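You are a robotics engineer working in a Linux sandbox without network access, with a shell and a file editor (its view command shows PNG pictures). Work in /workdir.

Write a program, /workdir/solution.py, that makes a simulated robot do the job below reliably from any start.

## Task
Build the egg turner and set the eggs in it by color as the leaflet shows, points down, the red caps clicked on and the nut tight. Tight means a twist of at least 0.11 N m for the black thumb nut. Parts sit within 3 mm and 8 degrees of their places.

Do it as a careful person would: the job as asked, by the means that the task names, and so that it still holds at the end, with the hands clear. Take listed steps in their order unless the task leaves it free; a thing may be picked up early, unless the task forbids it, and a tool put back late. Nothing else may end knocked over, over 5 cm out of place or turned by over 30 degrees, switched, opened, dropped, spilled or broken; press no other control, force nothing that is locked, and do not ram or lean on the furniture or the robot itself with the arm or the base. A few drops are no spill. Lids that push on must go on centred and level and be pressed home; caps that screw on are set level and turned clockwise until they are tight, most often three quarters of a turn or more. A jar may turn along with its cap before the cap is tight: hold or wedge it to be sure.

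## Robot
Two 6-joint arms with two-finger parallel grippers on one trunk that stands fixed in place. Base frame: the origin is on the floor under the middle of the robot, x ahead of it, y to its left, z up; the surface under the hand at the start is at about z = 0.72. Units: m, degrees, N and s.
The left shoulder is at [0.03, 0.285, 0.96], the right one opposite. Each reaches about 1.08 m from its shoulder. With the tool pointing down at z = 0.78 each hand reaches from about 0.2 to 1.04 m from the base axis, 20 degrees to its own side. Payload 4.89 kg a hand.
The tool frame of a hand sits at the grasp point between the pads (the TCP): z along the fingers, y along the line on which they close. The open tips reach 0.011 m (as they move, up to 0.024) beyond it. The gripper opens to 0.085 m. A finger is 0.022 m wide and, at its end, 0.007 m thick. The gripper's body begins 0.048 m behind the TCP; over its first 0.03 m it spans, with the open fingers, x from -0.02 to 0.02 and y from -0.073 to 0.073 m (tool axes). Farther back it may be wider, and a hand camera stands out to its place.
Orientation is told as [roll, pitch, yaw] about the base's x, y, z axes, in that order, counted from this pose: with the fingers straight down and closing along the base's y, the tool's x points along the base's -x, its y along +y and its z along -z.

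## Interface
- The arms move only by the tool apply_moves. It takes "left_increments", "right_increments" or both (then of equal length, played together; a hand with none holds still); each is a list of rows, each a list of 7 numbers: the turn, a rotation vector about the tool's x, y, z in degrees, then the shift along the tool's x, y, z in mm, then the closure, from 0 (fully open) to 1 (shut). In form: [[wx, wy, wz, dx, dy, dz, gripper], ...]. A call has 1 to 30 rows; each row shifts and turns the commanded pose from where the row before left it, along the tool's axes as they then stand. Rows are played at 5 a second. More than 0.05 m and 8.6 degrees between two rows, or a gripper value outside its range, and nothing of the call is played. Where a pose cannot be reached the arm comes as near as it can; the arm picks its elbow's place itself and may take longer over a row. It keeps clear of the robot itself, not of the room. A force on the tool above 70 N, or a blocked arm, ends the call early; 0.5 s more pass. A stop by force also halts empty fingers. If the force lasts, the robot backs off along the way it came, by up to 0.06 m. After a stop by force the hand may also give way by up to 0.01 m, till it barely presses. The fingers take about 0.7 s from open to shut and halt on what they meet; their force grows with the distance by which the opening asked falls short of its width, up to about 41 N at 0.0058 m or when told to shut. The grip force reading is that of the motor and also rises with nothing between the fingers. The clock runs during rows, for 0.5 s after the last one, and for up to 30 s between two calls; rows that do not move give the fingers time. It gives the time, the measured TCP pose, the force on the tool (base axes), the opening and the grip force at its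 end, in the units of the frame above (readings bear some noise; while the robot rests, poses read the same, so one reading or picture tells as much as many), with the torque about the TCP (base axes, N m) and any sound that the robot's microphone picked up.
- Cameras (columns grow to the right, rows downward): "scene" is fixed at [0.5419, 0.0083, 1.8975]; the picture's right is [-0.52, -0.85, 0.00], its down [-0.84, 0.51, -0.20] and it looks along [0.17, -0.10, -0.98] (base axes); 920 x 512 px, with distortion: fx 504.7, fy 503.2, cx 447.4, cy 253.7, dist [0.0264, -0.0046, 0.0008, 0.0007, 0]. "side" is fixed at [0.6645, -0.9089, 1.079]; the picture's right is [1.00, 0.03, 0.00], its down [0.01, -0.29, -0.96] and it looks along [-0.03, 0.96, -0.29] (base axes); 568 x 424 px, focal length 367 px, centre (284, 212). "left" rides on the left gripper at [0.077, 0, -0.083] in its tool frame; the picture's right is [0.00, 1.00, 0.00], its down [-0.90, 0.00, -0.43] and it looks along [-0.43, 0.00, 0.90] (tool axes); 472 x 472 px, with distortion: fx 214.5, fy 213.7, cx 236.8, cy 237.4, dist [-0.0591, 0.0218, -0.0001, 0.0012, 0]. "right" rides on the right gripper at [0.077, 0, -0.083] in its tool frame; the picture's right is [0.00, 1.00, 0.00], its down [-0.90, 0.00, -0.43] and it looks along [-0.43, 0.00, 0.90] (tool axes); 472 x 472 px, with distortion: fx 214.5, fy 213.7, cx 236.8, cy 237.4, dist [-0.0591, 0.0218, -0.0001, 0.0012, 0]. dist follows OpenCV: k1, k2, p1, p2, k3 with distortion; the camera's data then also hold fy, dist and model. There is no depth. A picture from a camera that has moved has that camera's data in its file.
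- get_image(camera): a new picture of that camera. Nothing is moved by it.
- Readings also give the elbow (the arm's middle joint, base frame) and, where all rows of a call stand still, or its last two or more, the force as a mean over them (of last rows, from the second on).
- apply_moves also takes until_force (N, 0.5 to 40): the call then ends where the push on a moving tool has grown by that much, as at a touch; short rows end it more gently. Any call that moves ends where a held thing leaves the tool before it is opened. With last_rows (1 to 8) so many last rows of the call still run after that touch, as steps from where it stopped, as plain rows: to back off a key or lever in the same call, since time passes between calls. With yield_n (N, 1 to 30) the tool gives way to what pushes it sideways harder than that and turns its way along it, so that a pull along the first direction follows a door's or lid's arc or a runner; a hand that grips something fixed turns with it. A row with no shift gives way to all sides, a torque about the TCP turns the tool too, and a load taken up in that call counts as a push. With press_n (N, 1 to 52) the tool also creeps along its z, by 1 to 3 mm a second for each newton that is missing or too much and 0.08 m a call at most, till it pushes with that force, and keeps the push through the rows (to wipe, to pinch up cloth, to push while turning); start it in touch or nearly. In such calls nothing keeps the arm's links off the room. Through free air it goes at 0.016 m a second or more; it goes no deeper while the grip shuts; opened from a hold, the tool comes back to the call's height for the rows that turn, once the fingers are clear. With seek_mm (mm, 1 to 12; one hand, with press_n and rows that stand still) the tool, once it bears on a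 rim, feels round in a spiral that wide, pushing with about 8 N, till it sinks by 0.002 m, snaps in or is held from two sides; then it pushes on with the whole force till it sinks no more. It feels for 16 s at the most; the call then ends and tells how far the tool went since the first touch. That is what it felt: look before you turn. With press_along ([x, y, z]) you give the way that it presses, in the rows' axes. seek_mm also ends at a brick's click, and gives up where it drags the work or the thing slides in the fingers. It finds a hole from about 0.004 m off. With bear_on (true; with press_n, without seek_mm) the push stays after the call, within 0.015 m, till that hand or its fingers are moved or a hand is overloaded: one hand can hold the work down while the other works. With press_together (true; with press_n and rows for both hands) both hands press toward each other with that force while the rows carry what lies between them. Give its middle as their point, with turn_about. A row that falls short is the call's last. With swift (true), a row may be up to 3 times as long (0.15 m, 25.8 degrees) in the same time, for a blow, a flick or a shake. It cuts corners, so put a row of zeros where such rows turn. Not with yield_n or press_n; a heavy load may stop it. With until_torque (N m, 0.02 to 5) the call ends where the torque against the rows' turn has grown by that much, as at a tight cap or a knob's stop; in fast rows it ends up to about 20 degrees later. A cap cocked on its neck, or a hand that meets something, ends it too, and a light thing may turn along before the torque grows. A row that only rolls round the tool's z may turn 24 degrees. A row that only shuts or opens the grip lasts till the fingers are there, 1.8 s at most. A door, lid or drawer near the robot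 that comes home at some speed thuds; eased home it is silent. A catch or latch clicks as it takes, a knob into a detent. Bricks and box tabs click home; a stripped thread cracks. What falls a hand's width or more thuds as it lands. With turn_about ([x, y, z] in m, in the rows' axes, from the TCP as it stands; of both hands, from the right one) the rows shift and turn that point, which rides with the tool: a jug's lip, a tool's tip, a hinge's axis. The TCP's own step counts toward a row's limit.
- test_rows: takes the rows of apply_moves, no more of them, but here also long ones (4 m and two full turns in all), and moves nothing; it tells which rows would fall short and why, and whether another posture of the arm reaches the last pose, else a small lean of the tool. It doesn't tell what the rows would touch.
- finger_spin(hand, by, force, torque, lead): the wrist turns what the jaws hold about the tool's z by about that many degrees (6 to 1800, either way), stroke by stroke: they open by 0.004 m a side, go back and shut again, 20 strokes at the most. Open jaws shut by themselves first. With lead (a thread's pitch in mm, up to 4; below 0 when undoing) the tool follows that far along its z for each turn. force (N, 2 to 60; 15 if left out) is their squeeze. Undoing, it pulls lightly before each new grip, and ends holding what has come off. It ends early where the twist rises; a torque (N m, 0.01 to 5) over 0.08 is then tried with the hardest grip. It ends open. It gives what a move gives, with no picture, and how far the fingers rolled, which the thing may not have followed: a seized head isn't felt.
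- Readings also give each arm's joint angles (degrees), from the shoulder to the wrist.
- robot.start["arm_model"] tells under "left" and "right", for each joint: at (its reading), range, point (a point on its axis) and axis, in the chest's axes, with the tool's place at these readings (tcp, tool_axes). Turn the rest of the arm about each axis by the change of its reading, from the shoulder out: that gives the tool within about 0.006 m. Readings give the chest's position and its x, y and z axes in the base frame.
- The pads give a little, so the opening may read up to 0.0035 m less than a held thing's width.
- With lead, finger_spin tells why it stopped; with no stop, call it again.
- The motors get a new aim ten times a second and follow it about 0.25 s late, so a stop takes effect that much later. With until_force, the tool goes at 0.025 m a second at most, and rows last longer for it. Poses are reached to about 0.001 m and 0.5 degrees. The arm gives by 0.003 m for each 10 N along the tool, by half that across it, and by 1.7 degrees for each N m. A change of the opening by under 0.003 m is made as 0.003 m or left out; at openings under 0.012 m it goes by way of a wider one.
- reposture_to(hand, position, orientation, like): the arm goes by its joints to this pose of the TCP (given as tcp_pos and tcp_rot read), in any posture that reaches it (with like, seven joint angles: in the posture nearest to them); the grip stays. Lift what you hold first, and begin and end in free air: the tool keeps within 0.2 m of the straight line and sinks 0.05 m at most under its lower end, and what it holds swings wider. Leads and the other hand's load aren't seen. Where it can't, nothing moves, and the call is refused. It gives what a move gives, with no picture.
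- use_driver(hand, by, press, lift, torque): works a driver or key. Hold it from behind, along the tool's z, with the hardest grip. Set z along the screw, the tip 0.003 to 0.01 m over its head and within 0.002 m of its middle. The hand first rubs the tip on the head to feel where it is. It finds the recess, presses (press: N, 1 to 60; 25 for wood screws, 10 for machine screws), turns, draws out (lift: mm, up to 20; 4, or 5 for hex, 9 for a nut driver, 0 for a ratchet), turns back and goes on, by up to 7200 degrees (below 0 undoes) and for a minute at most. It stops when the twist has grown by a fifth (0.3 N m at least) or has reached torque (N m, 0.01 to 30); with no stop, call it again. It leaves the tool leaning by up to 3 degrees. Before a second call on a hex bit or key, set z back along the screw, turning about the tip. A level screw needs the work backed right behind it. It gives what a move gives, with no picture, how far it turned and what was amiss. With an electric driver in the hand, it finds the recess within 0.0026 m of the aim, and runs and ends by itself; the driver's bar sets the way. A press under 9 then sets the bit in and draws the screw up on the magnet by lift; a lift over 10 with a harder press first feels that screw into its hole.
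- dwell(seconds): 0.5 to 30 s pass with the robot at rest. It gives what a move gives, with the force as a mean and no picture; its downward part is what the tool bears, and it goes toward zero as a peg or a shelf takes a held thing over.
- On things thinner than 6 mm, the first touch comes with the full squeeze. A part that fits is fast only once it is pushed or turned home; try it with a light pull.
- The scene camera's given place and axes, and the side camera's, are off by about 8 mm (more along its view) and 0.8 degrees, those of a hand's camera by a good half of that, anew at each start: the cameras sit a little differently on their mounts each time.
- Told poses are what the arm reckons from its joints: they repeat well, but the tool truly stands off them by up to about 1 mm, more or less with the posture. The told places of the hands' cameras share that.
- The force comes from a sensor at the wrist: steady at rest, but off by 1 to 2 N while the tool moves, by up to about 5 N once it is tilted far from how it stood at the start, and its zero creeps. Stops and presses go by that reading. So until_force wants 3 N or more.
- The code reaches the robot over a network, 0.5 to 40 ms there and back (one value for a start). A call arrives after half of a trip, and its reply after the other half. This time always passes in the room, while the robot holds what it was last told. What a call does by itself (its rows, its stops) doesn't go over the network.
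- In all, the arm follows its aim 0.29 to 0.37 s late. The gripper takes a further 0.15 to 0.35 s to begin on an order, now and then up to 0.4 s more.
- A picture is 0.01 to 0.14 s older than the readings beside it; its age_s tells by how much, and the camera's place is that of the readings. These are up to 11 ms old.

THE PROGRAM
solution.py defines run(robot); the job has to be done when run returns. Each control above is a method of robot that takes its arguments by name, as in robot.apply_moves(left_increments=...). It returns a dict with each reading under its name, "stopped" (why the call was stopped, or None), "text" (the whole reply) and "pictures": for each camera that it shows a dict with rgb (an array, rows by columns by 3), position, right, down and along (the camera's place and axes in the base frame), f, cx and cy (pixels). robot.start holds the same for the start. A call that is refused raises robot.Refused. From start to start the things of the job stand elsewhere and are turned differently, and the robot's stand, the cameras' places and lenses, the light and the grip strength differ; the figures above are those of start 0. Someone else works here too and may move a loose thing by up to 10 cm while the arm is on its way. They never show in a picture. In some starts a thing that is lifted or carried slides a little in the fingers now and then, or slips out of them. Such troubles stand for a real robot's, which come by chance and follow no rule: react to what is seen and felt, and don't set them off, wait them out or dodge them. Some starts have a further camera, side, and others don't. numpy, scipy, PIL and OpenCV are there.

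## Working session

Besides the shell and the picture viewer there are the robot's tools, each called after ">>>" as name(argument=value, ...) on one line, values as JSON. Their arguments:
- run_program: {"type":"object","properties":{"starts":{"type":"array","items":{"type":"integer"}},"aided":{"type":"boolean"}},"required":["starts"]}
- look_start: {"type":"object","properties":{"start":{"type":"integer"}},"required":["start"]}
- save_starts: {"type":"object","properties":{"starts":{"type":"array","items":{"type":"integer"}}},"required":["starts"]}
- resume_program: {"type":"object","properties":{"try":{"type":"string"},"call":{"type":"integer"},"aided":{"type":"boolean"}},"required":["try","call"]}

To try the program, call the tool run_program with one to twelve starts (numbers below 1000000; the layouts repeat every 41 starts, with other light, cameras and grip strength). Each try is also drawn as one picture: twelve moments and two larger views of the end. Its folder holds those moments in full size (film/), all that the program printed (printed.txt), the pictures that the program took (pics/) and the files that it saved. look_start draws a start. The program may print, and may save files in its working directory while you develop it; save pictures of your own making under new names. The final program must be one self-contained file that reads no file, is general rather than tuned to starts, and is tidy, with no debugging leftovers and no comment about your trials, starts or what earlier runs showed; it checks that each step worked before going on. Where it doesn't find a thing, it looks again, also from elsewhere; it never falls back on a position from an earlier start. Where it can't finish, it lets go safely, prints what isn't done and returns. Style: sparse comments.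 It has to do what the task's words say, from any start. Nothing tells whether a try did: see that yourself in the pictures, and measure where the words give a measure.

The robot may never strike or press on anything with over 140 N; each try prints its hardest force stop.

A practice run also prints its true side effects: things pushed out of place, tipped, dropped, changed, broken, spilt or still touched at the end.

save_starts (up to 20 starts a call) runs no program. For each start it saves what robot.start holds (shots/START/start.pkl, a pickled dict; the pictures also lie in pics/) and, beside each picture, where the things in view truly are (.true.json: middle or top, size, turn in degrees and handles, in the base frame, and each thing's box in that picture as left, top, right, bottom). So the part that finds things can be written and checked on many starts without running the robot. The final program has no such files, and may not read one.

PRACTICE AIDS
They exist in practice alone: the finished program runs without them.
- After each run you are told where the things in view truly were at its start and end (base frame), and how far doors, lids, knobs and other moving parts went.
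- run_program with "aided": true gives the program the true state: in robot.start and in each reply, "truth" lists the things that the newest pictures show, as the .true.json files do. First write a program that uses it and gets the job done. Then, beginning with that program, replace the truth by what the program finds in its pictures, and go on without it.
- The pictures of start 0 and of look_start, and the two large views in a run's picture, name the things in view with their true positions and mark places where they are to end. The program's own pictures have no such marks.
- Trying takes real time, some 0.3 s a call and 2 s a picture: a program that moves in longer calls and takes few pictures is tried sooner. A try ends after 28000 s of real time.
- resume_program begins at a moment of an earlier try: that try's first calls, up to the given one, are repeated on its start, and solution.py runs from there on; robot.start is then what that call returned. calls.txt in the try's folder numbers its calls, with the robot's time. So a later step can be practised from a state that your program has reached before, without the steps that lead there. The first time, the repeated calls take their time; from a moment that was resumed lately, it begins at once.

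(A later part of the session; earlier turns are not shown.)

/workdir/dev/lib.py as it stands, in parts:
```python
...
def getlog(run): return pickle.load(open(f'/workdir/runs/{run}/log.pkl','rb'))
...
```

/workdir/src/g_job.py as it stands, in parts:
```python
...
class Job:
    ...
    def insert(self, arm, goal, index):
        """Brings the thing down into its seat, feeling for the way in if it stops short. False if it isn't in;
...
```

```bash
cd /workdir; sed -n 300,570p src/g_job.py; cat dev/mk.sh dev/tr.sh dev/wrap.py dev/lib.py dev/ud.py
```

```text
        heights = np.r_[np.arange(top - 3, 5, -3.0), np.arange(min(top - 1, 4.5), deepest, -1.5)]
        arm.play([self.aim(arm, seat, h) for h in heights], until_force=5)
        self.check_hold(arm)
        return self.height(arm, seat)

    def insert(self, arm, goal, index):
        """Brings the thing down into its seat, feeling for the way in if it stops short. False if it isn't in;
        an egg is left wherever it comes to bear."""
        kind, seat, fitted = arm.held.kind, goal.pose(index), goal.fitted
        short, earlier = {CAP: 5.0, NUT: 8.0}.get(kind, 2.0) if fitted else 6.0, len(arm.heard)
        if self.lower(arm, seat) > short and fitted and kind not in EGGS:
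            arm.press(10, 5, seek_mm=3)
            self.check_hold(arm)
        if self.height(arm, seat) > short + 1:
            return kind in EGGS
        if fitted and kind is CAP:
            arm.press(CAP_PUSH, 10)
            goal.fast = "snap" in arm.heard[earlier:]
        elif fitted and kind is NUT:
            arm.spin(360, NUT_TWIST, NUT_PITCH)
        elif fitted and kind not in EGGS and self.slid(arm, arm.look()):
            return alike(kind, arm.held.at, seat, 2.5, 3)
        return True

    def put(self, arm, goal, width):
        thing, scene, hover = arm.held, self.scene, goal.entry + (SAG if arm.held.kind in EGGS else 15)
        for _ in range(4):
            _, index, opening = best_place(arm, thing, arm.hold, goal, width, scene.besides(thing), arm.solve(arm.now)[1])
            if index is None:
                raise Mishap(f"the {thing.kind.name} lies badly in the hand")
            self.travel(arm, self.aim(arm, goal.pose(index), hover))
            if self.line_up(arm, goal, index):
                if self.insert(arm, goal, index):
                    break
                arm.rise(max(0.0, hover - self.height(arm, goal.pose(index))))
        else:
            raise Mishap(f"the {thing.kind.name} didn't go in")
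        arm.held, thing.base, self.just_measured = None, goal.base, False
        scene.move(thing, raised(goal.pose(index), 5 * (thing.kind is NUT and goal.fitted)))
        arm.jaws(opening)
        arm.rise(55)
        self.confirm(arm, thing)

    def confirm(self, arm, thing):
        """Checks that a thing just let go of is where it was left; if not, finds out where it is."""
        before = thing.at
        shows = self.scene.refit(thing, [arm.look()], stiffness((1, 1, 0.3, 1, 1, 1)), 3)
        if shows is False or not alike(thing.kind, before, thing.at, 2.3, 4):
            self.find_again(thing)

    def carry(self, plan, goal):
        plan = self.approach(plan, goal)
        self.pick(plan)
        self.put(plan.arm, goal, plan.pinch.width)

    def step_for(self, thing):
        return next(s for s in self.steps if s.kind is thing.kind and s.thing in (None, thing))

    def stopovers(self, thing):
        """Places to set a thing down on its way to its seat, the handiest first."""
        target, kind = self.step_for(thing).pose(0), thing.kind

        def effort(p):
            return max(norm(p - arm.shoulder) for arm in self.arms) + norm(p - target[:3, 3]) / 3

        if kind in EGGS:
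            cups = sorted(free_cups(self.scene, thing), key=lambda cup: effort(apply(cup[0].at, cup[1])))
            for lean in (0, 30, 60, 90, 120):
                for board, p in cups if lean == 0 or lean < thing.lean + (-25 if thing.base else 25) else ():
                    yield Goal(board, [flat(*p, yaw) @ leaning_in_cup(lean) @ spin for yaw in ANY_YAW
                                       for spin in (np.eye(4), HALF_TURN)[:1 + (lean > 0)]], 14.5)
            return
        turns = np.array(sorted(range(-180, 180, 15), key=abs))
        for rest in sorted(kind.rests + kind.tips, key=lambda rest: angle(rest[:3, 2], Z)):
            lean, yaws = angle(rest[:3, 2], Z), yaw_of(target) + turns[:13 if kind is CRADLE and thing.lean < 20 else None]
            if lean > max(20, thing.lean - 20):
                yaws = turns[:5] - np.degrees(np.arctan2(-rest[1, 2], -rest[0, 2]))
            if lean < thing.lean + 25:
                yield from itertools.islice(free_spots(self.scene, thing, rest, effort, yaws), 6)

    def rearrange(self, thing):
        """Moves a thing to where, and turns it so that, it can be taken for its seat. False if there is no way."""
        if thing.kind in EGGS and not self.examine(thing):
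            return True
        for stopover in self.stopovers(thing) if can_take(self.arms, thing, self.scene) else ():
            at, thing.at = thing.at, stopover.pose(0)
            onward = angle(at[:3, 2], Z) > 20 or self.plan([thing], self.step_for(thing))
            thing.at = at
            plan = onward and self.plan([thing], stopover)
            if plan:
                self.carry(plan, stopover)
                return True
        return False

    def set_down(self, arm):
        """Empties the hand: onto a free place if one is in reach, else straight down onto what is below."""
        thing, width = arm.held, arm.gripped + 0.5
        try:
            for stopover in self.stopovers(thing):
                if best_place(arm, thing, arm.hold, stopover, width, self.scene.besides(thing))[1] is not None:
                    self.put(arm, stopover, width)
                    break
        except Mishap as mishap:
            print(f"setting down the {thing.kind.name}: {mishap}")
        if arm.held:
            self.let_go(arm)
            self.find_again(thing)

    def let_go(self, arm):
        fall = arm.held.points[:, 2].min() - TABLE + 3
        arm.play([raised(arm.now, -h) for h in np.arange(0, max(fall, 1), 3.0)], until_force=4)
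        arm.held = None
        arm.jaws(arm.gripped + 12)
        arm.rise(70)

    # ------------------------------------------------------------ making fast

    def over(self, step, opening, tips):
        """The arm, and its most upright pose, that has the fingertips at that height on the axis of the step's seat."""
        spot = apply(step.pose(0), Z * tips)
        for pitch, roll, arm in itertools.product((0, 1, 2, 3, 4, 6, 9, 13), (0, 45, -45, 90, -90),
                                                  sorted(self.arms, key=lambda a: a is not self.active)):
            out = spot - arm.shoulder
            T = hand_pose(spot, np.degrees(np.arctan2(out[1], out[0])), pitch) @ pose(R=turn(Z * roll))
            T = T @ pose(-Z * (finger_drop(opening) + 11))
            if reach_cost(arm, T, 22) is not None and column_gap(arm, T, opening, self.scene.besides(step.thing), 2.0, 30) > 1:
                return arm, T
        raise Mishap(f"the {step.name} is out of reach")

    def come_over(self, step, opening, tips):
        arm, T = self.over(step, opening, tips)
        arm.shape_jaws(opening)
        self.travel(arm, arm.within_reach(raised(T, 35), 1.0))
        self.scene.refit(step.base, [arm.look()], TRIM, 3)
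        return self.over(step, opening, tips)

    def click(self, step):
        """Pushes a cap home with the shut fingertips."""
        arm, T = self.come_over(step, 0, 16)
        earlier = len(arm.heard)
        arm.play([arm.within_reach(raised(T, h), 0.5) for h in (25, 15, *np.arange(10, -3, -1.5))], until_force=5)
        arm.press(CAP_PUSH, 12)
        eased = arm.now[2, 3] - T[2, 3]
        arm.rise(50)
        step.fast = "snap" in arm.heard[earlier:] or eased < 1

    def tighten(self, step):
        """Runs the nut down its stud till it takes the twist."""
        arm, T = self.come_over(step, 38, 4.5)
        arm.play([arm.within_reach(raised(T, h), 0.5) for h in np.arange(25, -1, -5)], until_force=5)
        for _ in range(3):
            stopped = arm.spin(1020, NUT_TWIST, NUT_PITCH)
            if stopped:
                break
            arm.jaws(38)
            arm.go(T, 10)
        arm.jaws(38)
        arm.rise(55)
        self.scene.move(step.thing, step.pose(0))
        self.confirm(arm, step.thing)
        step.fast = "rose to the torque" in stopped and step.thing.at[2, 3] < step.pose(0)[2, 3] + 2

    # ------------------------------------------------------------ the steps

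    def take_stock(self, step):
        """Notes whether the step's seat holds its part."""
        step.thing = next((t for t in self.scene.besides(*(a.held for a in self.arms)) if step.holds(t)), None)
        if step.thing:
            step.thing.base = step.base
            self.scene.move(step.thing, step.thing.at)
        elif step.kind in (CAP, NUT):
            step.fast = False

    def attempt(self, step):
        if step.thing:
            return self.click(step) if step.kind is CAP else self.tighten(step)
        free = [t for t in self.scene.besides(*(s.thing for s in self.steps)) if t.kind in PINCHES]
        column = np.vstack([raised(step.pose(0), h)[:3, 3] + step.kind.shape.few @ step.pose(0)[:3, :3].T for h in (0, 15)])
        in_the_way = [t for t in free if gap_to(column, [t], 2.0) < 2]
        things = in_the_way or [t for t in free if t.kind is step.kind]
        if not things:
            self.search(self.scene.frame.middle)
            raise Mishap(f"no {step.kind.name} was found")
        plan = self.plan([t for t in things if t.kind is step.kind and t.lean < 20 and t.misses < 2], step)
        neighbours = [t for t in free if t not in things and gap_to(t.points, things, 25.0) < 25]
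        if plan:
            self.carry(plan, step)
        elif not any(map(self.rearrange, things + neighbours)):
            things[0].misses = 0
            self.scene.blocked.clear()
            self.find_again(things[0])
            raise Mishap(f"no {step.kind.name} can be reached")

    def dare(self, step, action, *arguments):
        """Does something toward a step; after a mishap the hands are left empty."""
        try:
            return action(*arguments)
        except (Mishap, self.robot.Refused) as mishap:
            print(f"{step.name}: {mishap}")
            if self.active.held:
                self.set_down(self.active)
                self.take_bearings()
            return True

    def stand_eggs(self):
        """Stands lying eggs in the board's cups, where they can't roll and aren't fenced in later."""
        for step in self.steps:
            for _ in range(3):
                lying = [t for t in self.scene.of(step.kind) if t.kind in EGGS and t.lean > 20]
                if not lying or not self.dare(step, self.rearrange, lying[0]):
                    break

    def build(self):
        for step in self.steps:
            for _ in range(12):
                if step.done:
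                    break
                self.dare(step, self.attempt, step)
                self.take_stock(step)
            if not step.done and step.kind not in EGGS:
                return

    def review(self):
        """Looks at the work from several sides. Eggs that lean and caps that stand proud are to be done again."""
        scene, popped = self.scene, any("pop" in arm.heard for arm in self.arms)
        views = self.inspect(scene.frame.middle, 170, pitch=22.0)
        scene.follow(scene.frame, views)
        for step in [s for s in self.steps if s.done and not s.kind.period]:
            thing = step.thing
            fit = scene.match(thing, views, scene.covers(views, thing), NEAR, 3)
            if fit.sharp > 0.5 and fit.seen > 0.5 and (thing.kind not in EGGS or step.holds(fit.thing)):
                scene.move(thing, fit.at)
            elif thing.kind in EGGS:
                self.examine(thing)
            if thing.kind in EGGS:
                self.take_stock(step)
            elif thing.kind is CAP and not step.checked and (popped or thing.at[2, 3] > step.pose(0)[2, 3] + 0.5):
                step.fast, step.checked = False, True

    def work(self):
        self.survey()
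        self.stand_eggs()
        for _ in range(3):
            self.build()
            done = [s for s in self.steps if s.done]
            self.review()
            if all(s.done for s in done):
                break

    def finish(self):
        for arm in sorted(self.arms, key=lambda a: a is not self.active):
            if arm.held:
                self.let_go(arm)
            self.park(arm)
        left = [s.name for s in self.steps if not s.done or not s.holds(s.thing)] if self.steps else ["everything"]
        print("not done: " + ", ".join(left) if left else "the egg turner is built and loaded")


def run(robot):
    job = Job(robot)
    try:
        job.work()
    except (Mishap, robot.Refused) as mishap:
        print(mishap)
    finally:
        job.finish()
#!/bin/bash
# mk.sh [extra files...]  -> solution.py with dev wrapper
cd /workdir; cat src/*.py dev/wrap.py "$@" > solution.py; python3 -c "import ast;ast.parse(open('solution.py').read())"
#!/bin/bash
# tr.sh run from to : condensed trace
awk -F'[][ ]' -v a=$2 -v b=$3 '$2>=a && $2<=b' /workdir/runs/$1/trace.txt | sed 's/ *|* *stops so far: [0-9]*, the hardest at [0-9]* N//' | grep -v "  fit \|gripped\|lined up True\|inserted True\|apply_moves.*open [0-9.]* *$\|until_force': 5} z" | sed 's/; the commanded pose.*//' | cut -c1-170


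# ---------------------------------------------------------------- dev only
import pickle as _pickle, time as _time, traceback as _tb, os as _os
np.set_printoptions(precision=2, suppress=True, linewidth=220)
_LOG, _SNAPS, _TRACE, _JOB = [], {}, [], []
_KINDS = {k.name: k for k in [FRAME, LEAFLET, *LOOKS]}


def _say(*a):
    t = _JOB[0].active.reply['time_s'] if _JOB else 0
    _TRACE.append(f'[{len(_LOG)} {t}] ' + ' '.join(str(x) for x in a))
    if _os.environ.get('ECHO'): print(_TRACE[-1])


def _pack(r):
    r = dict(r)
    if r.get('pictures'):
        r['pictures'] = {c: {**p, 'rgb': cv2.imencode('.png', np.ascontiguousarray(p['rgb']))[1]} for c, p in r['pictures'].items() if c in ('left', 'right')}
    return r


class _Robot:
    def __init__(self, robot):
        self.robot, self.start, self.Refused = robot, robot.start, robot.Refused

    def __getattr__(self, name):
        def call(**kw):
            try:
                r = getattr(self.robot, name)(**kw)
            except self.Refused as e:
                _LOG.append((name, kw, {'refused': str(e)})); _say('REFUSED', name, e); raise
            _LOG.append((name, kw, r if REPLAY else _pack(r)))
            opts = {k: v for k, v in kw.items() if 'increments' not in k and k != 'press_along'}
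            extra = {k: v for k, v in r.items() if not k.startswith(('left', 'right', 'chest')) and k not in ('text', 'pictures', 'truth', 'time_s') and v}
            extra.pop('stops so far', 0)
            if name != 'get_image' and (extra or opts):
                s = 'right' if 'right_increments' in kw or kw.get('hand') == 'right' else 'left'
                lines = [l for l in r['text'].split('\n') if not l.startswith(('left', 'right', 'chest', 'time_s'))]
                _say('  ', name, opts, 'z %.1f' % (1000 * r[s + '_tcp_pos'][2]), 'F', r[s + '_ft_force'], 'open', r[s + '_opening'], ' | '.join(l[:70] if 'as was asked' in l else l for l in lines))
            return r
        return call


def _snap(job):
    idx = lambda t: None if t is None else next(i for i, x in enumerate(job.scene.things) if x is t)
    return _pickle.dumps(dict(things=[(t.kind.name, t.at, idx(t.base), t.seat, t.lost) for t in job.scene.things], table=job.scene.table,
        cams=[(a.camera.fix, a.camera.wood, a.bias, a.closure, idx(a.held), a.hold, getattr(a, 'gripped', 0)) for a in job.arms],
        active=job.arms.index(job.active), steps=[idx(s.thing) for s in job.steps], fast=[s.fast for s in job.steps]))


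def _restore(job, blob):
    d = _pickle.loads(blob); sc = job.scene
    sc.things = [Thing(_KINDS[n], at) for n, at, *_ in d['things']]; get = lambda i: None if i is None else sc.things[i]
    for t, (_, _, b, seat, lost) in zip(sc.things, d['things']): t.base, t.seat, t.lost = get(b), seat, lost
    sc.table, sc.frame, sc.leaflet = d['table'], sc.of(FRAME)[0], (sc.of(LEAFLET) or [None])[0]
    for a, c in zip(job.arms, d['cams']): a.camera.fix, a.camera.wood, a.bias, a.closure, h, a.hold, a.gripped = c; a.held = get(h)
    job.active, job.steps = job.arms[d['active']], leaflet_steps(sc.frame)
    for k, (s, i) in enumerate(zip(job.steps, d['steps'])):
        s.thing = get(i); s.fast = d['fast'][k] if 'fast' in d else s.fast or i is not None
        if 'fast' not in d and s.thing and not s.kind.period: sc.move(s.thing, s.pose(0))


def _rel(job, t):
    T = inv(job.scene.frame.at) @ t.at
    return f'{t.kind.name} {T[:3, 3]} lean {swing(Z, T[:3, 2])[:2]}' + (f' yaw {yaw_of(T):.1f}' if t.kind.period else '')


def _hook(cls, name, before=None, after=None):
    f = getattr(cls, name)
    def g(self, *a, **k):
        x = before(self, *a, **k) if before else None
        r = f(self, *a, **k)
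        if after: after(self, r, x, *a, **k)
        return r
    setattr(cls, name, g)


def _attempt(job, step):
    _SNAPS[len(_LOG)] = _snap(job); _say('=== ATTEMPT', step.name)


_best_fit = best_fit
def best_fit(thing, views, prior, doubt, covers):
    f = _best_fit(thing, views, prior, doubt, covers)
    if len(views) == 1 or prior is not FLAT or thing.kind is FRAME or _os.environ.get('ALLFITS'):
        _say(f'   fit {thing.kind.name} score {f.score:.2f} sharp {f.sharp:.2f} seen {f.seen:.2f} moved', f.thing.middle - thing.middle, turn_of(f.at[:3, :3] @ thing.at[:3, :3].T))
    return f


_hook(Job, '__init__', after=lambda j, r, x, *a: _JOB.insert(0, j))
_hook(Job, 'attempt', _attempt)
_hook(Job, 'pick', lambda j, p: _say(f' pick {p.arm.side} cost {p.cost:.1f} at', p.grasp[:3, 3], f'lean {angle(p.grasp[:3, 2], -Z):.0f} roll {p.arm.solve(p.grasp)[1]:.0f} thing lean {p.thing.lean:.0f}'),
      lambda j, r, x, p: _say(f' gripped {p.arm.gripped:.1f} force', p.arm.reply[p.arm.side + '_finger_force']))
_hook(Job, 'lower', after=lambda j, r, x, arm, *a, **k: _say(f' lowered to {r:.1f}', _rel(j, arm.held)))
_hook(Job, 'line_up', after=lambda j, r, x, arm, *a: _say(' lined up', r, _rel(j, arm.held)))
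_hook(Job, 'insert', after=lambda j, r, x, arm, *a: _say(' inserted', r, _rel(j, arm.held)))
_hook(Job, 'slid', lambda j, arm, v: arm.held.at, lambda j, r, x, arm, v: r and _say(' SLID', arm.now[:3, :3].T @ (arm.held.middle - apply(x, arm.held.shape.centre)), arm.now[:3, :3].T @ difference(arm.held.at, x)[3:]))
_hook(Job, 'review', lambda j: (_SNAPS.__setitem__(len(_LOG), _snap(j)), _say('=== REVIEW')), lambda j, r, x: [_say('  ', s.name, s.done, s.thing and _rel(j, s.thing)) for s in j.steps])
_hook(Job, 'rearrange', lambda j, t: (_SNAPS.setdefault(len(_LOG), _snap(j)), _say('== REARRANGE', t.kind.name, t.middle, f'lean {t.lean:.0f}')))
_hook(Job, 'take_bearings', after=lambda j, r, x: _say('== BEARINGS', j.scene.frame.at[:2, 3], yaw_of(j.scene.frame.at)))
_hook(Job, 'set_down', lambda j, *a: _say('== SET DOWN'))
_hook(Job, 'put', lambda j, arm, *a: arm.held, lambda j, r, t, *a: _say(' put', _rel(j, t)))
_hook(Job, 'search', lambda j, p, *a: j.scene.missing() and _say(' search', p, [k.name for k in j.scene.missing()]))
_hook(Scene, 'add', lambda s, t: _say('  add', t.kind.name, t.middle, f'lean {t.lean:.0f} yaw {yaw_of(t.at):.0f}'))
_hook(Mishap, '__init__', lambda m, *a: _say('!!! MISHAP', *a))
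_run = run
RESUME = REPLAY = None


def run(robot):
    t0, r = _time.process_time(), _Robot(robot)
    if RESUME:
        old = _pickle.load(open(f'/workdir/runs/{RESUME[0]}/log.pkl', 'rb'))
        r.start = {**old['start'], **{k: v for k, v in robot.start.items() if k != 'pictures'}}
        Job.survey = lambda j: _restore(j, old['snaps'][RESUME[1]])
    try:
        _run(r)
    except Exception:
        _say(_tb.format_exc()); print(_tb.format_exc()[-200:])
    _say('END cpu %.0f' % (_time.process_time() - t0))
    if not REPLAY:
        _pickle.dump(dict(start=r.start if RESUME else _pack(r.start), calls=_LOG, snaps=_SNAPS, resume=RESUME), open('log.pkl', 'wb'))
        open('trace.txt', 'w').write('\n'.join(_TRACE) + '\n')
import pickle,sys,glob,time,json,os
for f in sorted(glob.glob('/workdir/src/*.py')): exec(compile(open(f).read(),f,'exec'))
np.set_printoptions(precision=2,suppress=True,linewidth=200)
def load(path,cams=None):
    log=pickle.load(open(path,'rb')); cams=cams or {'left':Camera(),'right':Camera()}
    V=[]
    for l in log:
        v=View(l['pic'],cams[l['side']],l['read'][l['side']+'_opening']*1000); v.side,v.tag,v.truth=l['side'],l['tag'],l.get('truth'); V.append(v)
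    return V,cams
def grid(ims,cols,out='/tmp/a.png'):
    ims=list(ims)
    while len(ims)%cols: ims.append(ims[0]*0)
    cv2.imwrite(out,np.vstack([np.hstack(ims[i:i+cols]) for i in range(0,len(ims),cols)])[...,::-1])
def draw(v,things,size=500,pad=15,full=False,text='',others=(),all_edges=True,gamma=0.7):
    pts=[]
    for t in things:
        P,M,o=t.shape.edges(apply(inv(t.at),v.eye)); ok,uv=v.shows(apply(t.at,P),v.cover([x for x in others if x is not t])); k=v.inside(uv,0)&(apply(inv(v.at)@t.at,P)[:,2]>10)&(o|all_edges); pts.append((uv[k],o[k],ok[k]))
    uv,o,ok=joined(pts) if pts else (np.zeros((0,2)),[],[])
    lo,hi=(np.zeros(2),v.size*1.) if full or not len(uv) else (np.maximum(uv.min(0)-pad,0),np.minimum(uv.max(0)+pad,471)); s=size/(hi-lo).max()
    im=cv2.warpAffine((255*(v.image/255.)**gamma).astype(np.uint8),np.array([[s,0,-lo[0]*s],[0,s,-lo[1]*s]]),(size,size),flags=cv2.INTER_CUBIC)
    for p,a,k in zip((uv-lo)*s,o,ok): cv2.circle(im,(int(p[0]*16),int(p[1]*16)),9 if full else 14,((0,255,0) if a else (255,0,255)) if k else (255,0,0),-1,cv2.LINE_AA,4)
    cv2.putText(im,text,(4,14),0,0.5,(255,255,0),1); return im
PAL=dict(wood=(120,90,50),white=(255,255,255),blue=(120,220,255),navy=(0,0,255),red=(255,0,0),board=(90,0,60),black=(0,0,0),yellow=(255,255,0),brown=(135,40,-50))
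def classes(v): return np.clip(sum(v.colour(k)[...,None]*np.array(c) for k,c in PAL.items()),0,255).astype(np.uint8)
KINDS={'cradle':CRADLE,'motor':MOTOR,'bar':BAR,'cap':CAP,'nut':NUT,'frame':FRAME,'board':BOARD}
def true_things(truth):
    out=[]
    for t in truth:
        w=t['name'].split(); k=EGGS[EGG_ORDER.index(w[0])] if w[-1]=='egg' else KINDS[w[-1]]
        R=turn(Z*(t['yaw']+90*(k in(CRADLE,FRAME)))); c=np.array(t['centre'])*1000
        th=Thing(k,pose(c-R@k.shape.centre*(1,1,1) - (0,0,0),R)); th.tilt=t['tilt']; out.append(th)
    return out
def unpack(r):
    r=dict(r)
    if r.get('pictures'): r['pictures']={c:{**p,'rgb':cv2.imdecode(p['rgb'],1)} for c,p in r['pictures'].items()}
    return r
def getlog(run): return pickle.load(open(f'/workdir/runs/{run}/log.pkl','rb'))
def rpose(r,side): return pose(1000*np.array(r[side+'_tcp_pos']),Rotation.from_euler("xyz", r[side + "_tcp_rot"], degrees=True).as_matrix()@DOWN)
KN={k.name:k for k in [FRAME,LEAFLET,*LOOKS]}
def snapat(log,call):
    k=max([k for k in log['snaps'] if k<=call] or [min(log['snaps'])]); d=pickle.loads(log['snaps'][k]); S=Scene()
    S.things=[Thing(KN[n],at) for n,at,*_ in d['things']]
    for t,x in zip(S.things,d['things']): t.lost=x[4]
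    S.frame,S.table=S.things[0],d['table']; cams={}
    for s,c in zip(('left','right'),d['cams']): cams[s]=Camera(); cams[s].fix,cams[s].wood=c[:2]
    return S,cams
def viewat(log,call,cams):
    r=unpack(log['calls'][call-1][2]); (s,p),=r['pictures'].items()
    o=next((c[2][s+'_opening'] for c in log['calls'][call-1::-1] if s+'_opening' in c[2]),0.085)
    v=View(p,cams[s],o*1000); v.side=s; return v
def drawmap(v,things,name,**k):
    im=v.image; v.image=np.dstack([v.colour(name)*255]*3); out=draw(v,things,gamma=1,**k); v.image=im; return out
import sys,re; sys.path.insert(0,'/workdir/dev'); from lib import *
def both(egg,S,V):
    cov=S.covers(V,egg); f=Fit(egg,V,LOOSE,4,cov); fs=[Fit(Thing(egg.kind,T),V,LOOSE,2.5,cov) for T in (f.at,f.at@pose(3*Z)@UPSIDE_DOWN)]
    return fs[1].cost-fs[0].cost, fs[0].sharp-fs[1].sharp
for path in sorted(glob.glob('runs/0*/log.pkl'))[int(sys.argv[1])::2]:
    run=path.split('/')[1]
    if run<'012' or run[:3] in ('013','014','015','016'): continue
    log=getlog(run)
    if log.get('resume') or not log['snaps']: continue
    tr=open(f'runs/{run}/trace.txt').read(); out=[]
    pics=[k+1 for k,c in enumerate(log['calls']) if c[0]=='get_image']
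    S,cams=snapat(log,0); V=[viewat(log,c,cams) for c in pics[:4]+pics[5:6]+pics[8:9]]; m=[]
    for egg in [t for t in S.things if t.kind in EGGS and t.lean<12]:
        W=sorted(V,key=lambda v:norm(v.eye-egg.middle)+1000*(v.shows(egg.points,v.cover(S.besides(egg)))[0].mean()<0.4))[:4]; m.append(both(egg,S,W)[0])
    out.append('far %s'%np.sort(m)[:2]); m=[]
    for c in re.findall(r'\[(\d+) [\d.]+\]  pick \w+ cost.*thing lean \d\n.*\n\[\d+ [\d.]+\]    fit \w+ egg',tr):
        c=int(c); S,cams=snapat(log,c); v=viewat(log,c+2,cams); egg=min([t for t in S.things if t.kind in EGGS],key=lambda t:norm(t.middle-v.tool[:3,3])); m.append(both(egg,S,[v])[0])
    out.append('grasp %s'%np.sort(m)[:2])
    rv=re.findall(r'\[(\d+) [\d.]+\] === REVIEW',tr)
    if rv:
        c=int(rv[-1]); S,cams=snapat(log,c); V=[viewat(log,k,cams) for k in pics if k>c][:3]
        m=[both(egg,S,V)[0] for egg in S.things if egg.kind in EGGS and egg.base is None and norm(egg.middle-S.frame.middle)<150]; out.append('review %s'%np.sort(m)[:2])
    print(run,*out,flush=True)
```

```bash
cd /workdir; dev/tr.sh 026_start1037 255 330; ls runs/026_start1037; cat dev/replay.py
```

```text
[262 693.2]  lowered to 0.1 white egg [ 36.88 -34.89  42.73] lean [-0.08 -0.1 ]
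[265 695.7]  put white egg [ 37.24 -34.99  42.59] lean [ 0.04 -0.1 ]
[265 695.7] === ATTEMPT front white egg
[267 698.6]  pick right cost 0.4 at [ 510.47 -107.31  761.15] lean 0 roll -21 thing lean 0
[272 707.1]  search [ 510.47 -107.4   747.87] ['white egg']
[278 716.6]   add white egg [ 516.48 -177.57  743.72] lean 2 yaw 0
[278 716.6] !!! MISHAP the fingers missed the white egg
[278 716.6] === ATTEMPT front white egg
[280 720.4]  pick right cost 0.9 at [ 516.69 -177.41  756.94] lean 1 roll 107 thing lean 2
[290 749.5]  lowered to -0.2 white egg [-36.73 -34.72  42.4 ] lean [0.13 0.08]
[293 752.0]  put white egg [-36.83 -35.3   42.6 ] lean [-0.09 -0.31]
[293 752.0] === REVIEW
[307 773.8]    cradle 1 True cradle [  0.3  -35.25  20.01] lean [-0.1   0.07] yaw 0.1
[307 773.8]    cradle 2 True cradle [ 0.06 34.84 20.06] lean [-0.12  0.14] yaw -0.1
[307 773.8]    cradle 3 True cradle [  0.64 105.09  19.96] lean [-0.13  0.19] yaw -0.1
[307 773.8]    motor True motor [  75.29 -105.31    7.98] lean [ 0.01 -0.1 ] yaw -90.2
[307 773.8]    link bar True link bar [74.48  0.67 65.95] lean [-0.38  0.04] yaw 90.0
[307 773.8]    cap 1 True cap [ 75.2  -34.62  73.53] lean [0.51 0.76]
[307 773.8]    cap 2 True cap [73.96 35.27 73.59] lean [1.15 1.19]
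[307 773.8]    cap 3 True cap [ 73.95 105.36  73.46] lean [ 0.22 -0.08]
[307 773.8]    thumb nut True thumb nut [  75.   -105.24   73.15] lean [-1.2   1.46]
[307 773.8]    back brown egg True brown egg [ 36.02 104.96  43.07] lean [ 0.06 -5.5 ]
[307 773.8]    front brown egg True brown egg [-37.34 104.72  42.45] lean [-3.26 -1.73]
[307 773.8]    back blue egg True blue egg [36.51 34.86 42.96] lean [ 0.15 -1.63]
[307 773.8]    front blue egg True blue egg [-37.32  34.74  43.08] lean [-1.55 -1.44]
[307 773.8]    back white egg True white egg [ 37.49 -34.62  43.07] lean [ 0.05 -0.61]
[307 773.8]    front white egg True white egg [-36.28 -34.93  42.16] lean [1.64 1.09]
[308 780.7] END cpu 152
calls.txt
film
film.png
log.pkl
pics
printed.txt
solution.py
trace.txt
import pickle,sys,cv2,numpy as np
class Done(BaseException): pass
class Fake:
    class Refused(Exception): pass
    def __init__(self,log,stop=None):
        self.log,self.k,self.stop=log,0,stop; self.start=self.un(log['start']); self.truth=self.start.get('truth')
    def un(self,r):
        r=dict(r)
        if r.get('pictures'): r['pictures']={c:{**p,'rgb':cv2.imdecode(p['rgb'],1)} for c,p in r['pictures'].items()}
        return r
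    def __getattr__(self,name):
        def call(**kw):
            if self.k>=len(self.log['calls']) or self.k==self.stop: raise Done()
            n,k,r=self.log['calls'][self.k]; self.k+=1
            if n!=name: print('diverged at',self.k,n,name); raise Done()
            if 'refused' in r: raise self.Refused(r['refused'])
            if r.get('truth'): self.truth=r['truth']
            return self.un(r)
        return call
def replay(run,patch=None,stop=None,src=None):
    G={'__name__':'sol'}; exec(compile(open(src or f'/workdir/runs/{run}/solution.py').read(),'solution.py','exec'),G); G['REPLAY']=True
    f=Fake(pickle.load(open(f'/workdir/runs/{run}/log.pkl','rb')),stop); G['FAKE']=f
    if patch: patch(G)
    try: G['run'](f)
    except Done: pass
    return G
```

```bash
cd /workdir; grep -n "MISHAP\|BEARINGS\|SET DOWN\|SLID" runs/026_start1019/trace.txt; echo; grep -n "MISHAP\|BEARINGS\|SET DOWN\|SLID" runs/026_start193/trace.txt
```

```text
55:[87 172.6] !!! MISHAP the cradle slipped out
150:[202 408.1]  SLID [ 0.59 -0.01  0.04] [-0.01 -6.37 -0.  ]
152:[202 408.1] !!! MISHAP the thumb nut lies badly in the hand
153:[202 408.1] == SET DOWN
154:[206 429.4]  SLID [-1.1  -0.    0.55] [0.   8.94 0.  ]
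162:[224 452.3] == BEARINGS [739.63  49.78] -0.03224346868112829
285:[368 941.6]  SLID [-3.15  0.03  1.41] [-0.01 -2.66 -0.  ]
287:[368 941.6] !!! MISHAP the frame seems to have moved
288:[368 941.6] == SET DOWN
296:[386 985.7] == BEARINGS [738.05  34.34] -3.2285614471507893

153:[198 395.2] !!! MISHAP the frame seems to have moved
154:[198 395.2] == SET DOWN
161:[217 432.2] == BEARINGS [741.55  99.42] 0.07640256602576351
```

```bash
cd /workdir; sed -n '140,200p;270,310p' runs/026_start1019/trace.txt | cut -c1-220
```

```text
[191 372.5]    apply_moves {'press_n': 10, 'seek_mm': 3} z 824.4 F [-4.3, 0.5, 6.7] open 0.0158 the right tool went since the first touch: [0.002, 0.0006, -0.0002]
[192 390.3]    apply_moves {'press_n': 50.0} z 819.5 F [-13.7, -4.7, 50.3] open 0.0155 heard: snap
[192 392.9]  inserted True cap [ 77.98 106.21  70.14] lean [ 0.47 -1.32]
[195 396.2]    fit cap score 0.68 sharp 0.68 seen 1.00 moved [ 1.1  -0.46 -0.01] [-0.08  0.42 -0.  ]
[195 396.2]  put cap [ 76.04 104.53  73.99] lean [-0.07  0.42]
[195 396.2] === ATTEMPT thumb nut
[197 401.0]    fit thumb nut score 0.88 sharp 0.90 seen 1.00 moved [-0.83 -2.49  0.02] [ 0. -0.  0.]
[197 401.0]  pick right cost 0.2 at [ 864.58 -312.85  746.18] lean 0 roll 32 thing lean 0
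[198 401.0]    apply_moves {'until_force': 5} z 747.2 F [-0.1, 0.1, 0.7] open 0.0422 
[199 405.1]    fit thumb nut score 0.57 sharp 0.73 seen 1.00 moved [-0.34  0.    0.05] [-0.    0.    0.01]
[202 408.1]  SLID [ 0.59 -0.01  0.04] [-0.01 -6.37 -0.  ]
[202 408.1]  gripped 26.1 force 36.9
[202 408.1] !!! MISHAP the thumb nut lies badly in the hand
[202 408.1] == SET DOWN
[206 429.4]  SLID [-1.1  -0.    0.55] [0.   8.94 0.  ]
[206 429.4]  lined up False thumb nut [-269.93  -54.47   19.01] lean [-7.77  4.67]
[211 434.0]  lined up True thumb nut [-270.03  -54.      7.36] lean [ 0.1  -0.19]
[212 434.0]    apply_moves {'until_force': 5} z 747.9 F [0.1, -0.3, 0.2] open 0.0261 stopped in row 6 (right hand): the force on the tool changed by as muc
[212 435.8]  lowered to 0.2 thumb nut [-269.74  -54.      0.16] lean [ 0.1  -0.19]
[212 435.8]  inserted True thumb nut [-269.74  -54.      0.16] lean [ 0.1  -0.19]
[215 438.2]    fit thumb nut score 0.55 sharp 0.80 seen 1.00 moved [-0.08 -0.3  -0.02] [-0.11 -0.08  0.  ]
[215 438.2]  put thumb nut [-269.73  -54.54   -0.03] lean [-0.1  -0.05]
[224 452.3] == BEARINGS [739.63  49.78] -0.03224346868112829
[224 452.3] === ATTEMPT thumb nut
[226 455.6]    fit thumb nut score 0.66 sharp 0.92 seen 1.00 moved [0.41 0.01 0.  ] [-0.   -0.   -0.23]
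[226 455.6]  pick right cost 0.2 at [470.31  -5.29 746.23] lean 0 roll 73 thing lean 0
[227 455.6]    apply_moves {'until_force': 5} z 747.1 F [-0.4, 0.0, 0.4] open 0.0419 
[228 459.7]    fit thumb nut score 0.51 sharp 0.77 seen 1.00 moved [-0.06 -0.7  -0.03] [-0.   -0.    0.52]
[231 462.6]  gripped 25.7 force 37.0
[234 489.5]    fit frame score 0.61 sharp 0.76 seen 0.54 moved [ 0.19 -0.47 -0.04] [ 0.   -0.   -0.02]
[236 491.1]    fit frame score 0.61 sharp 0.77 seen 0.55 moved [ 0.08  0.27 -0.01] [ 0.  -0.   0.1]
[237 492.6]  lined up True thumb nut [  74.6 -104.5   86.7] lean [-0.23  0.1 ]
[238 492.6]    apply_moves {'until_force': 5} z 829.6 F [-0.4, -0.7, 1.1] open 0.0257 stopped in row 4 (right hand): the force on the tool changed by as muc
[238 493.9]  lowered to 8.6 thumb nut [  75.11 -105.27   82.6 ] lean [0.27 0.1 ]
[239 493.9]    apply_moves {'press_n': 10, 'seek_mm': 3} z 826.4 F [-3.3, -2.9, 8.9] open 0.0251 the right tool went since the first touch: [0.0009, 0.0006, -0.0031]
[240 511.2]    finger_spin {'hand': 'right', 'by': 360, 'force': 15, 'torque': 0.16, 'lead': 1.0} z 824.7 F [-0.3, 0.1, -0.2] open 0.0383 fingers rolled: 360.0 | strokes: 3
[240 531.3]  inserted True thumb nut [  75.45 -104.85   77.7 ] lean [0.04 0.2 ]
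[243 533.4]    fit thumb nut score 0.62 sharp 0.75 seen 1.00 moved [-0.02  1.21 -0.07] [-0.15 -0.02  0.  ]
[243 533.4]  put thumb nut [  74.98 -103.81   78.93] lean [-0.15 -0.02]
[243 533.4] === ATTEMPT thumb nut
[245 537.5]    fit frame score 0.84 sharp 0.84 seen 0.32 moved [ 0.17 -0.05 -0.06] [ 0.   -0.    0.07]
[246 537.5]    apply_moves {'until_force': 5} z 822.7 F [-0.5, -0.2, 0.1] open 0.0383 
[247 539.9]    finger_spin {'hand': 'right', 'by': 1020, 'force': 15, 'torque': 0.16, 'lead': 1.0} z 820.5 F [-0.3, -0.1, -0.2] open 0.0383 fingers rolled: 1020.0 | strokes: 7
[250 610.2]    finger_spin {'hand': 'right', 'by': 1020, 'force': 15, 'torque': 0.16, 'lead': 1.0} z 821.2 F [-0.4, 0.1, 0.2] open 0.0383 fingers rolled: 775.0 | strokes: 7 | stopped: the twist at the wrist rose to the t
[253 673.3]    fit thumb nut score 0.64 sharp 0.71 seen 1.00 moved [-1.12  0.08 -0.05] [-0.18 -0.03  0.  ]
[253 673.3] === ATTEMPT back brown egg
[255 676.3]    fit brown egg score 0.74 sharp 0.80 seen 1.00 moved [ 0.28 -0.6   0.04] [-0.1  -1.86 -0.32]
[255 676.3]  pick right cost 1.2 at [ 778.9  -245.53  768.67] lean 1 roll -33 thing lean 4
[256 676.3]    apply_moves {'until_force': 5} z 769.3 F [-0.4, 0.1, 0.6] open 0.0591 
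[257 680.6]    fit brown egg score 0.66 sharp 0.72 seen 0.83 moved [ 0.34 -0.58  0.37] [-0.99 -0.19  0.19]
[260 683.7]  gripped 42.2 force 4.5
[264 717.7]    fit frame score 0.86 sharp 0.88 seen 0.19 moved [-0.15  0.   -0.01] [ 0.   -0.    0.01]
[265 719.0]  lined up True brown egg [ 35.92 105.5   59.91] lean [ 0.14 -0.13]
[266 719.0]    apply_moves {'until_force': 5} z 775.0 F [-0.2, -0.4, -0.3] open 0.0422 
[266 721.6]  lowered to -1.3 brown egg [ 36.61 105.6   41.31] lean [ 0.14 -0.13]
[266 721.6]  inserted True brown egg [ 36.61 105.6   41.31] lean [ 0.14 -0.13]
[269 724.1]    fit brown egg score 0.51 sharp 0.62 seen 1.00 moved [-0.95  0.15 -0.12] [-0.06 -0.24 -0.  ]
[269 724.1]  put brown egg [ 36.05 105.15  42.48] lean [-0.06 -0.24]
[269 724.1] === ATTEMPT front brown egg
[271 727.8]    fit brown egg score 0.57 sharp 0.78 seen 1.00 moved [-0.15 -0.03 -0.07] [ 0.33 -0.66  0.11]
[271 727.8]  pick right cost 0.7 at [ 594.93 -293.86  760.85] lean 1 roll -29 thing lean 2
[358 919.2]    cap 2 True cap [73.1  34.69 73.26] lean [0.71 1.6 ]
[358 919.2]    cap 3 True cap [ 74.01 104.92  72.8 ] lean [ 0.65 -0.01]
[358 919.2]    thumb nut True thumb nut [  75.1  -104.39   72.7 ] lean [-0.01  1.78]
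[358 919.2]    back brown egg False None
[358 919.2]    front brown egg True brown egg [-37.21 104.5   40.99] lean [2.22 2.84]
[358 919.2]    back blue egg True blue egg [35.73 34.44 42.77] lean [-3.68 -2.65]
[358 919.2]    front blue egg True blue egg [-38.01  34.92  42.85] lean [-1.34 -4.13]
[358 919.2]    back white egg True white egg [ 36.88 -34.57  43.09] lean [-1.83 -0.53]
[358 919.2]    front white egg True white egg [-36.77 -34.81  43.42] lean [-0.93 -1.46]
[358 919.2] === ATTEMPT back brown egg
[360 924.2]    fit brown egg score 0.52 sharp 0.66 seen 1.00 moved [-0.09  0.24 -0.16] [0.37 0.78 0.19]
[360 924.2]  pick right cost 4.2 at [774.16 154.52 776.08] lean 5 roll 119 thing lean 7
[361 924.2]    apply_moves {'until_force': 5} z 776.6 F [-0.3, 0.0, 0.3] open 0.0591 
[362 929.8]    fit brown egg score 0.48 sharp 0.55 seen 0.67 moved [ 2.21 -0.27 -0.27] [ 1.14 -0.18  0.58]
[365 932.6]  gripped 42.2 force 5.3
[368 941.6]  SLID [-3.15  0.03  1.41] [-0.01 -2.66 -0.  ]
[368 941.6]    fit frame score 0.00 sharp 0.04 seen 0.19 moved [ 0.1  -0.06  0.01] [ 0.   -0.    0.01]
[368 941.6] !!! MISHAP the frame seems to have moved
[368 941.6] == SET DOWN
[372 962.1]    fit egg board score 0.52 sharp 0.64 seen 0.62 moved [ 0.38  0.1  -0.08] [-0.  0.  0.]
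[373 963.4]  lined up True brown egg [ -44.84 -230.44   53.63] lean [-0.21 -0.11]
[374 963.4]    apply_moves {'until_force': 5} z 771.8 F [-0.9, -0.5, 3.3] open 0.0429 
[374 966.1]  lowered to -0.3 brown egg [ -44.64 -230.58   36.14] lean [-0.34 -0.16]
[374 966.1]  inserted True brown egg [ -44.64 -230.58   36.14] lean [-0.34 -0.16]
[377 968.5]    fit brown egg score 0.86 sharp 0.91 seen 1.00 moved [-0.01 -0.05  0.06] [ 0.43  0.17 -0.  ]
[377 968.5]  put brown egg [ -45.32 -230.42   36.48] lean [0.43 0.19]
[386 985.7] == BEARINGS [738.05  34.34] -3.2285614471507893
[386 985.7] === ATTEMPT back brown egg
[388 988.0]    fit brown egg score 0.89 sharp 0.94 seen 1.00 moved [-0.28 -0.16  0.23] [ 2.38  0.3  -0.  ]
[388 988.0]  pick right cost 0.9 at [ 694.25 -181.7   770.16] lean 2 roll -39 thing lean 3
[389 988.0]    apply_moves {'until_force': 5} z 770.0 F [0.1, -0.1, 0.5] open 0.0591 
[390 992.1]    fit brown egg score 0.90 sharp 0.90 seen 0.90 moved [ 0.06  0.13 -0.03] [ 0.56 -0.14 -0.04]
[393 994.6]  gripped 41.9 force 4.1
[397 1021.2]    fit frame score 0.50 sharp 0.56 seen 0.16 moved [ 0.27 -0.11 -0.01] [ 0.    0.   -0.01]
[399 1023.2]    fit frame score 0.83 sharp 0.84 seen 0.18 moved [ 0.08 -0.16 -0.01] [ 0.   -0.    0.18]
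[400 1024.5]  lined up True brown egg [ 36.53 105.07  60.27] lean [0.   0.06]
[401 1024.5]    apply_moves {'until_force': 5} z 775.5 F [-0.3, -0.3, 0.2] open 0.0419 
[401 1027.1]  lowered to -0.7 brown egg [ 36.65 104.58  41.87] lean [0.   0.06]
[401 1027.1]  inserted True brown egg [ 36.65 104.58  41.87] lean [0.   0.06]
[404 1029.5]    fit brown egg score 0.60 sharp 0.74 seen 1.00 moved [-0.81 -0.12 -0.12] [-0.08 -0.29 -0.  ]
[404 1029.5]  put brown egg [ 36.2  104.83  42.48] lean [-0.06 -0.3 ]
```

```bash
cd /workdir; sed -n '140,175p' runs/026_start193/trace.txt | cut -c1-220; cat dev/m1.py
```

```text
[182 338.1]    apply_moves {'until_force': 5} z 824.7 F [0.9, 0.1, 2.1] open 0.016 stopped in row 9 (left hand): the force on the tool changed by as much
[182 340.5]  lowered to 0.7 cap [ 75.35 105.39  74.68] lean [0.04 0.03]
[183 340.5]    apply_moves {'press_n': 50.0} z 815.4 F [-8.6, -1.1, 50.1] open 0.0156 heard: snap
[183 343.2]  inserted True cap [ 77.28 104.85  65.75] lean [-0.94 -1.68]
[186 346.6]    fit cap score 0.75 sharp 0.75 seen 1.00 moved [1.26 0.59 0.12] [ 0.04  0.25 -0.  ]
[186 346.6]  put cap [ 76.23 105.59  74.12] lean [0.04 0.25]
[186 346.6] === ATTEMPT thumb nut
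[189 356.7]    fit thumb nut score 0.85 sharp 0.86 seen 1.00 moved [-0.09  0.02  0.03] [-0. -0.  0.]
[189 356.7]  pick right cost 0.2 at [ 965.02 -396.64  746.25] lean 0 roll 22 thing lean 0
[190 356.7]    apply_moves {'until_force': 5} z 746.1 F [0.2, -0.6, 0.8] open 0.042 
[191 360.7]    fit thumb nut score 0.63 sharp 0.73 seen 1.00 moved [-0.61 -0.11  0.04] [-0.    0.   -0.05]
[194 364.2]  gripped 25.2 force 41.1
[198 395.2]    fit frame score 0.34 sharp 0.43 seen 0.16 moved [ 1.1  -0.94 -0.  ] [-0.    0.   -0.07]
[198 395.2] !!! MISHAP the frame seems to have moved
[198 395.2] == SET DOWN
[204 412.7]  lined up True thumb nut [-270.05 -104.59    8.32] lean [0.34 0.03]
[205 412.7]    apply_moves {'until_force': 5} z 746.2 F [0.5, 0.2, 0.7] open 0.0252 stopped in row 8 (right hand): the force on the tool changed by as muc
[205 414.9]  lowered to -0.2 thumb nut [-269.77 -104.59   -0.59] lean [-0.12 -0.16]
[205 414.9]  inserted True thumb nut [-269.77 -104.59   -0.59] lean [-0.12 -0.16]
[208 417.5]    fit thumb nut score 0.56 sharp 0.82 seen 1.00 moved [0.36 0.65 0.07] [-0.02  0.06 -0.  ]
[208 417.5]  put thumb nut [-269.67 -104.02   -0.34] lean [0.02 0.11]
[217 432.2] == BEARINGS [741.55  99.42] 0.07640256602576351
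[217 432.2] === ATTEMPT thumb nut
[219 435.5]    fit thumb nut score 0.63 sharp 0.88 seen 1.00 moved [ 0.59 -0.21  0.04] [-0.    0.   -4.29]
[219 435.5]  pick right cost 0.2 at [470.97  -4.55 746.33] lean 0 roll 73 thing lean 0
[220 435.5]    apply_moves {'until_force': 5} z 746.7 F [-0.4, 0.0, -0.1] open 0.0416 
[221 439.6]    fit thumb nut score 0.59 sharp 0.72 seen 1.00 moved [-0.05 -0.24  0.06] [-0.    0.    0.13]
[224 443.3]  gripped 26.0 force 40.7
[227 469.0]    fit frame score 0.75 sharp 0.87 seen 0.46 moved [-0.04 -0.46 -0.05] [ 0.   -0.    0.11]
[229 470.7]    fit frame score 0.67 sharp 0.80 seen 0.44 moved [-0.27  0.53 -0.04] [ 0.   -0.   -0.07]
[230 472.0]  lined up True thumb nut [  75.16 -104.83   86.63] lean [-0.11  0.11]
[231 472.0]    apply_moves {'until_force': 5} z 829.2 F [0.7, -1.2, 1.1] open 0.026 stopped in row 4 (right hand): the force on the tool changed by as muc
[231 473.4]  lowered to 8.3 thumb nut [  75.26 -104.82   82.33] lean [-0.11  0.11]
[232 473.4]    apply_moves {'press_n': 10, 'seek_mm': 3} z 826.3 F [-0.3, 1.1, 6.8] open 0.026 the right tool went since the first touch: [-0.0001, -0.0011, -0.0029]
[233 490.7]    finger_spin {'hand': 'right', 'by': 360, 'force': 15, 'torque': 0.16, 'lead': 1.0} z 825.6 F [0.1, -0.7, 0.1] open 0.0388 fingers rolled: 360.0 | strokes: 3
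[233 511.1]  inserted True thumb nut [  74.95 -104.97   78.73] lean [0.37 0.11]
import sys; sys.path.insert(0,'/workdir/dev'); from lib import *
log=getlog(sys.argv[1]); ims=[]
for k in map(int,sys.argv[3:]):
    r=unpack(log['calls'][k-1][2]); 
    for c,p in r['pictures'].items():
        im=(255*(p['rgb']/255.)**0.75).astype(np.uint8).copy(); cv2.putText(im,f'{k} {c}',(4,14),0,0.5,(255,255,0),1); ims.append(im)
grid(ims,int(sys.argv[2]))
```

```bash
cd /workdir; sed -n '340,372p' runs/026_start1019/trace.txt | cut -c1-200;  grep -n "^\[3[3-6][0-9] " runs/026_start1019/trace.txt | sed -n '1,70p' | cut -c1-200; cat > /tmp/x.py <<'E'
import sys; sys.path.insert(0,'/workdir/dev'); from lib import *
log=getlog('026_start1019')
for k in range(358,370):
    n,kw,r=log['calls'][k-1]
    print(k,n,len(kw.get('right_increments',kw.get('left_increments',[]))),r.get('right_tcp_pos'),r.get('right_tcp_rot'),r.get('right_ft_force'),r.get('right_opening'),r.get('stopped'),r.get('heard'))
E
python3 /tmp/x.py; python3 dev/m1.py 026_start1019 4 360 362 365 368
```

```text
248:[330 871.6]    fit white egg score 0.83 sharp 0.91 seen 1.00 moved [ 0.4   0.24 -0.01] [-0.1 -0.3  0. ]
249:[330 871.6]  put white egg [ 37.4  -34.76  42.59] lean [-0.1 -0.3]
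250:[330 871.6] === ATTEMPT front white egg
251:[332 874.7]    fit white egg score 0.89 sharp 0.89 seen 1.00 moved [ 0.6  -0.13  0.35] [2.78 1.04 0.13]
252:[332 874.7]  pick right cost 0.5 at [ 768.87 -170.52  770.06] lean 2 roll -10 thing lean 2
253:[333 874.7]    apply_moves {'until_force': 5} z 770.3 F [-0.4, -0.1, 0.8] open 0.0591 
254:[334 878.8]    fit white egg score 0.94 sharp 0.94 seen 0.92 moved [-0.21 -0.33  0.28] [ 2.11  0.   -0.01]
255:[337 881.2]  gripped 42.2 force 4.3
256:[339 890.7]    fit frame score 0.83 sharp 0.86 seen 0.29 moved [-0.23  0.08  0.01] [ 0.    0.   -0.13]
257:[340 892.0]  lined up True white egg [-36.44 -34.74  59.53] lean [ 0.01 -0.07]
258:[341 892.0]    apply_moves {'until_force': 5} z 775.3 F [-0.3, -0.7, 2.7] open 0.0422 
259:[341 894.5]  lowered to -0.6 white egg [-36.55 -35.25  42.03] lean [ 0.01 -0.07]
260:[341 894.5]  inserted True white egg [-36.55 -35.25  42.03] lean [ 0.01 -0.07]
261:[344 896.9]    fit white egg score 0.92 sharp 0.94 seen 1.00 moved [-0.05 -0.11 -0.  ] [-0.04 -0.18 -0.  ]
262:[344 896.9]  put white egg [-37.05 -35.11  42.6 ] lean [-0.04 -0.18]
263:[344 896.9] === REVIEW
264:[358 919.2]    cradle 1 True cradle [  0.34 -35.15  19.91] lean [-0.32  0.21] yaw 0.3
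265:[358 919.2]    cradle 2 True cradle [ 0.36 34.96 20.08] lean [-0.1   0.01] yaw -0.1
266:[358 919.2]    cradle 3 True cradle [  0.62 104.7   19.94] lean [0.04 0.27] yaw -0.0
267:[358 919.2]    motor True motor [  74.94 -105.15    7.98] lean [-0.35  0.5 ] yaw 90.1
268:[358 919.2]    link bar True link bar [74.91 -0.6  65.97] lean [-0.18 -0.59] yaw -90.1
269:[358 919.2]    cap 1 True cap [ 74.31 -34.36  73.43] lean [1.77 1.11]
270:[358 919.2]    cap 2 True cap [73.1  34.69 73.26] lean [0.71 1.6 ]
271:[358 919.2]    cap 3 True cap [ 74.01 104.92  72.8 ] lean [ 0.65 -0.01]
272:[358 919.2]    thumb nut True thumb nut [  75.1  -104.39   72.7 ] lean [-0.01  1.78]
273:[358 919.2]    back brown egg False None
274:[358 919.2]    front brown egg True brown egg [-37.21 104.5   40.99] lean [2.22 2.84]
275:[358 919.2]    back blue egg True blue egg [35.73 34.44 42.77] lean [-3.68 -2.65]
276:[358 919.2]    front blue egg True blue egg [-38.01  34.92  42.85] lean [-1.34 -4.13]
277:[358 919.2]    back white egg True white egg [ 36.88 -34.57  43.09] lean [-1.83 -0.53]
278:[358 919.2]    front white egg True white egg [-36.77 -34.81  43.42] lean [-0.93 -1.46]
279:[358 919.2] === ATTEMPT back brown egg
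280:[360 924.2]    fit brown egg score 0.52 sharp 0.66 seen 1.00 moved [-0.09  0.24 -0.16] [0.37 0.78 0.19]
281:[360 924.2]  pick right cost 4.2 at [774.16 154.52 776.08] lean 5 roll 119 thing lean 7
282:[361 924.2]    apply_moves {'until_force': 5} z 776.6 F [-0.3, 0.0, 0.3] open 0.0591 
283:[362 929.8]    fit brown egg score 0.48 sharp 0.55 seen 0.67 moved [ 2.21 -0.27 -0.27] [ 1.14 -0.18  0.58]
284:[365 932.6]  gripped 42.2 force 5.3
285:[368 941.6]  SLID [-3.15  0.03  1.41] [-0.01 -2.66 -0.  ]
286:[368 941.6]    fit frame score 0.00 sharp 0.04 seen 0.19 moved [ 0.1  -0.06  0.01] [ 0.   -0.    0.01]
287:[368 941.6] !!! MISHAP the frame seems to have moved
288:[368 941.6] == SET DOWN
358 get_image 0 None None None None None None
359 apply_moves 5 [0.7724, 0.151, 0.8474] [-3.6, 3.9, 149.8] [-0.4, -0.4, -0.1] 0.0591 None None
360 get_image 0 None None None None None None
361 apply_moves 14 [0.7755, 0.1553, 0.7766] [-3.6, 3.9, 149.7] [-0.3, 0.0, 0.3] 0.0591 None None
362 get_image 0 None None None None None None
363 apply_moves 1 [0.7755, 0.1552, 0.7766] [-3.6, 3.9, 149.7] [-0.7, -0.4, 0.5] 0.0422 None None
364 apply_moves 2 [0.7752, 0.155, 0.7804] [-3.6, 3.9, 149.7] [-0.1, 0.0, -0.3] 0.0422 None None
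365 get_image 0 None None None None None None
366 apply_moves 30 [0.7785, 0.1552, 0.7997] [0.4, -2.5, 14.6] [-0.3, -0.1, -0.1] 0.0422 None None
367 apply_moves 5 [0.7787, 0.1549, 0.7997] [1.1, -2.0, 0.2] [-0.1, 0.0, -0.4] 0.0422 None None
368 get_image 0 None None None None None None
369 apply_moves 30 [0.6145, 0.1658, 0.7718] [1.2, -1.0, -6.8] [-0.2, 0.1, -0.6] 0.0422 None None
```

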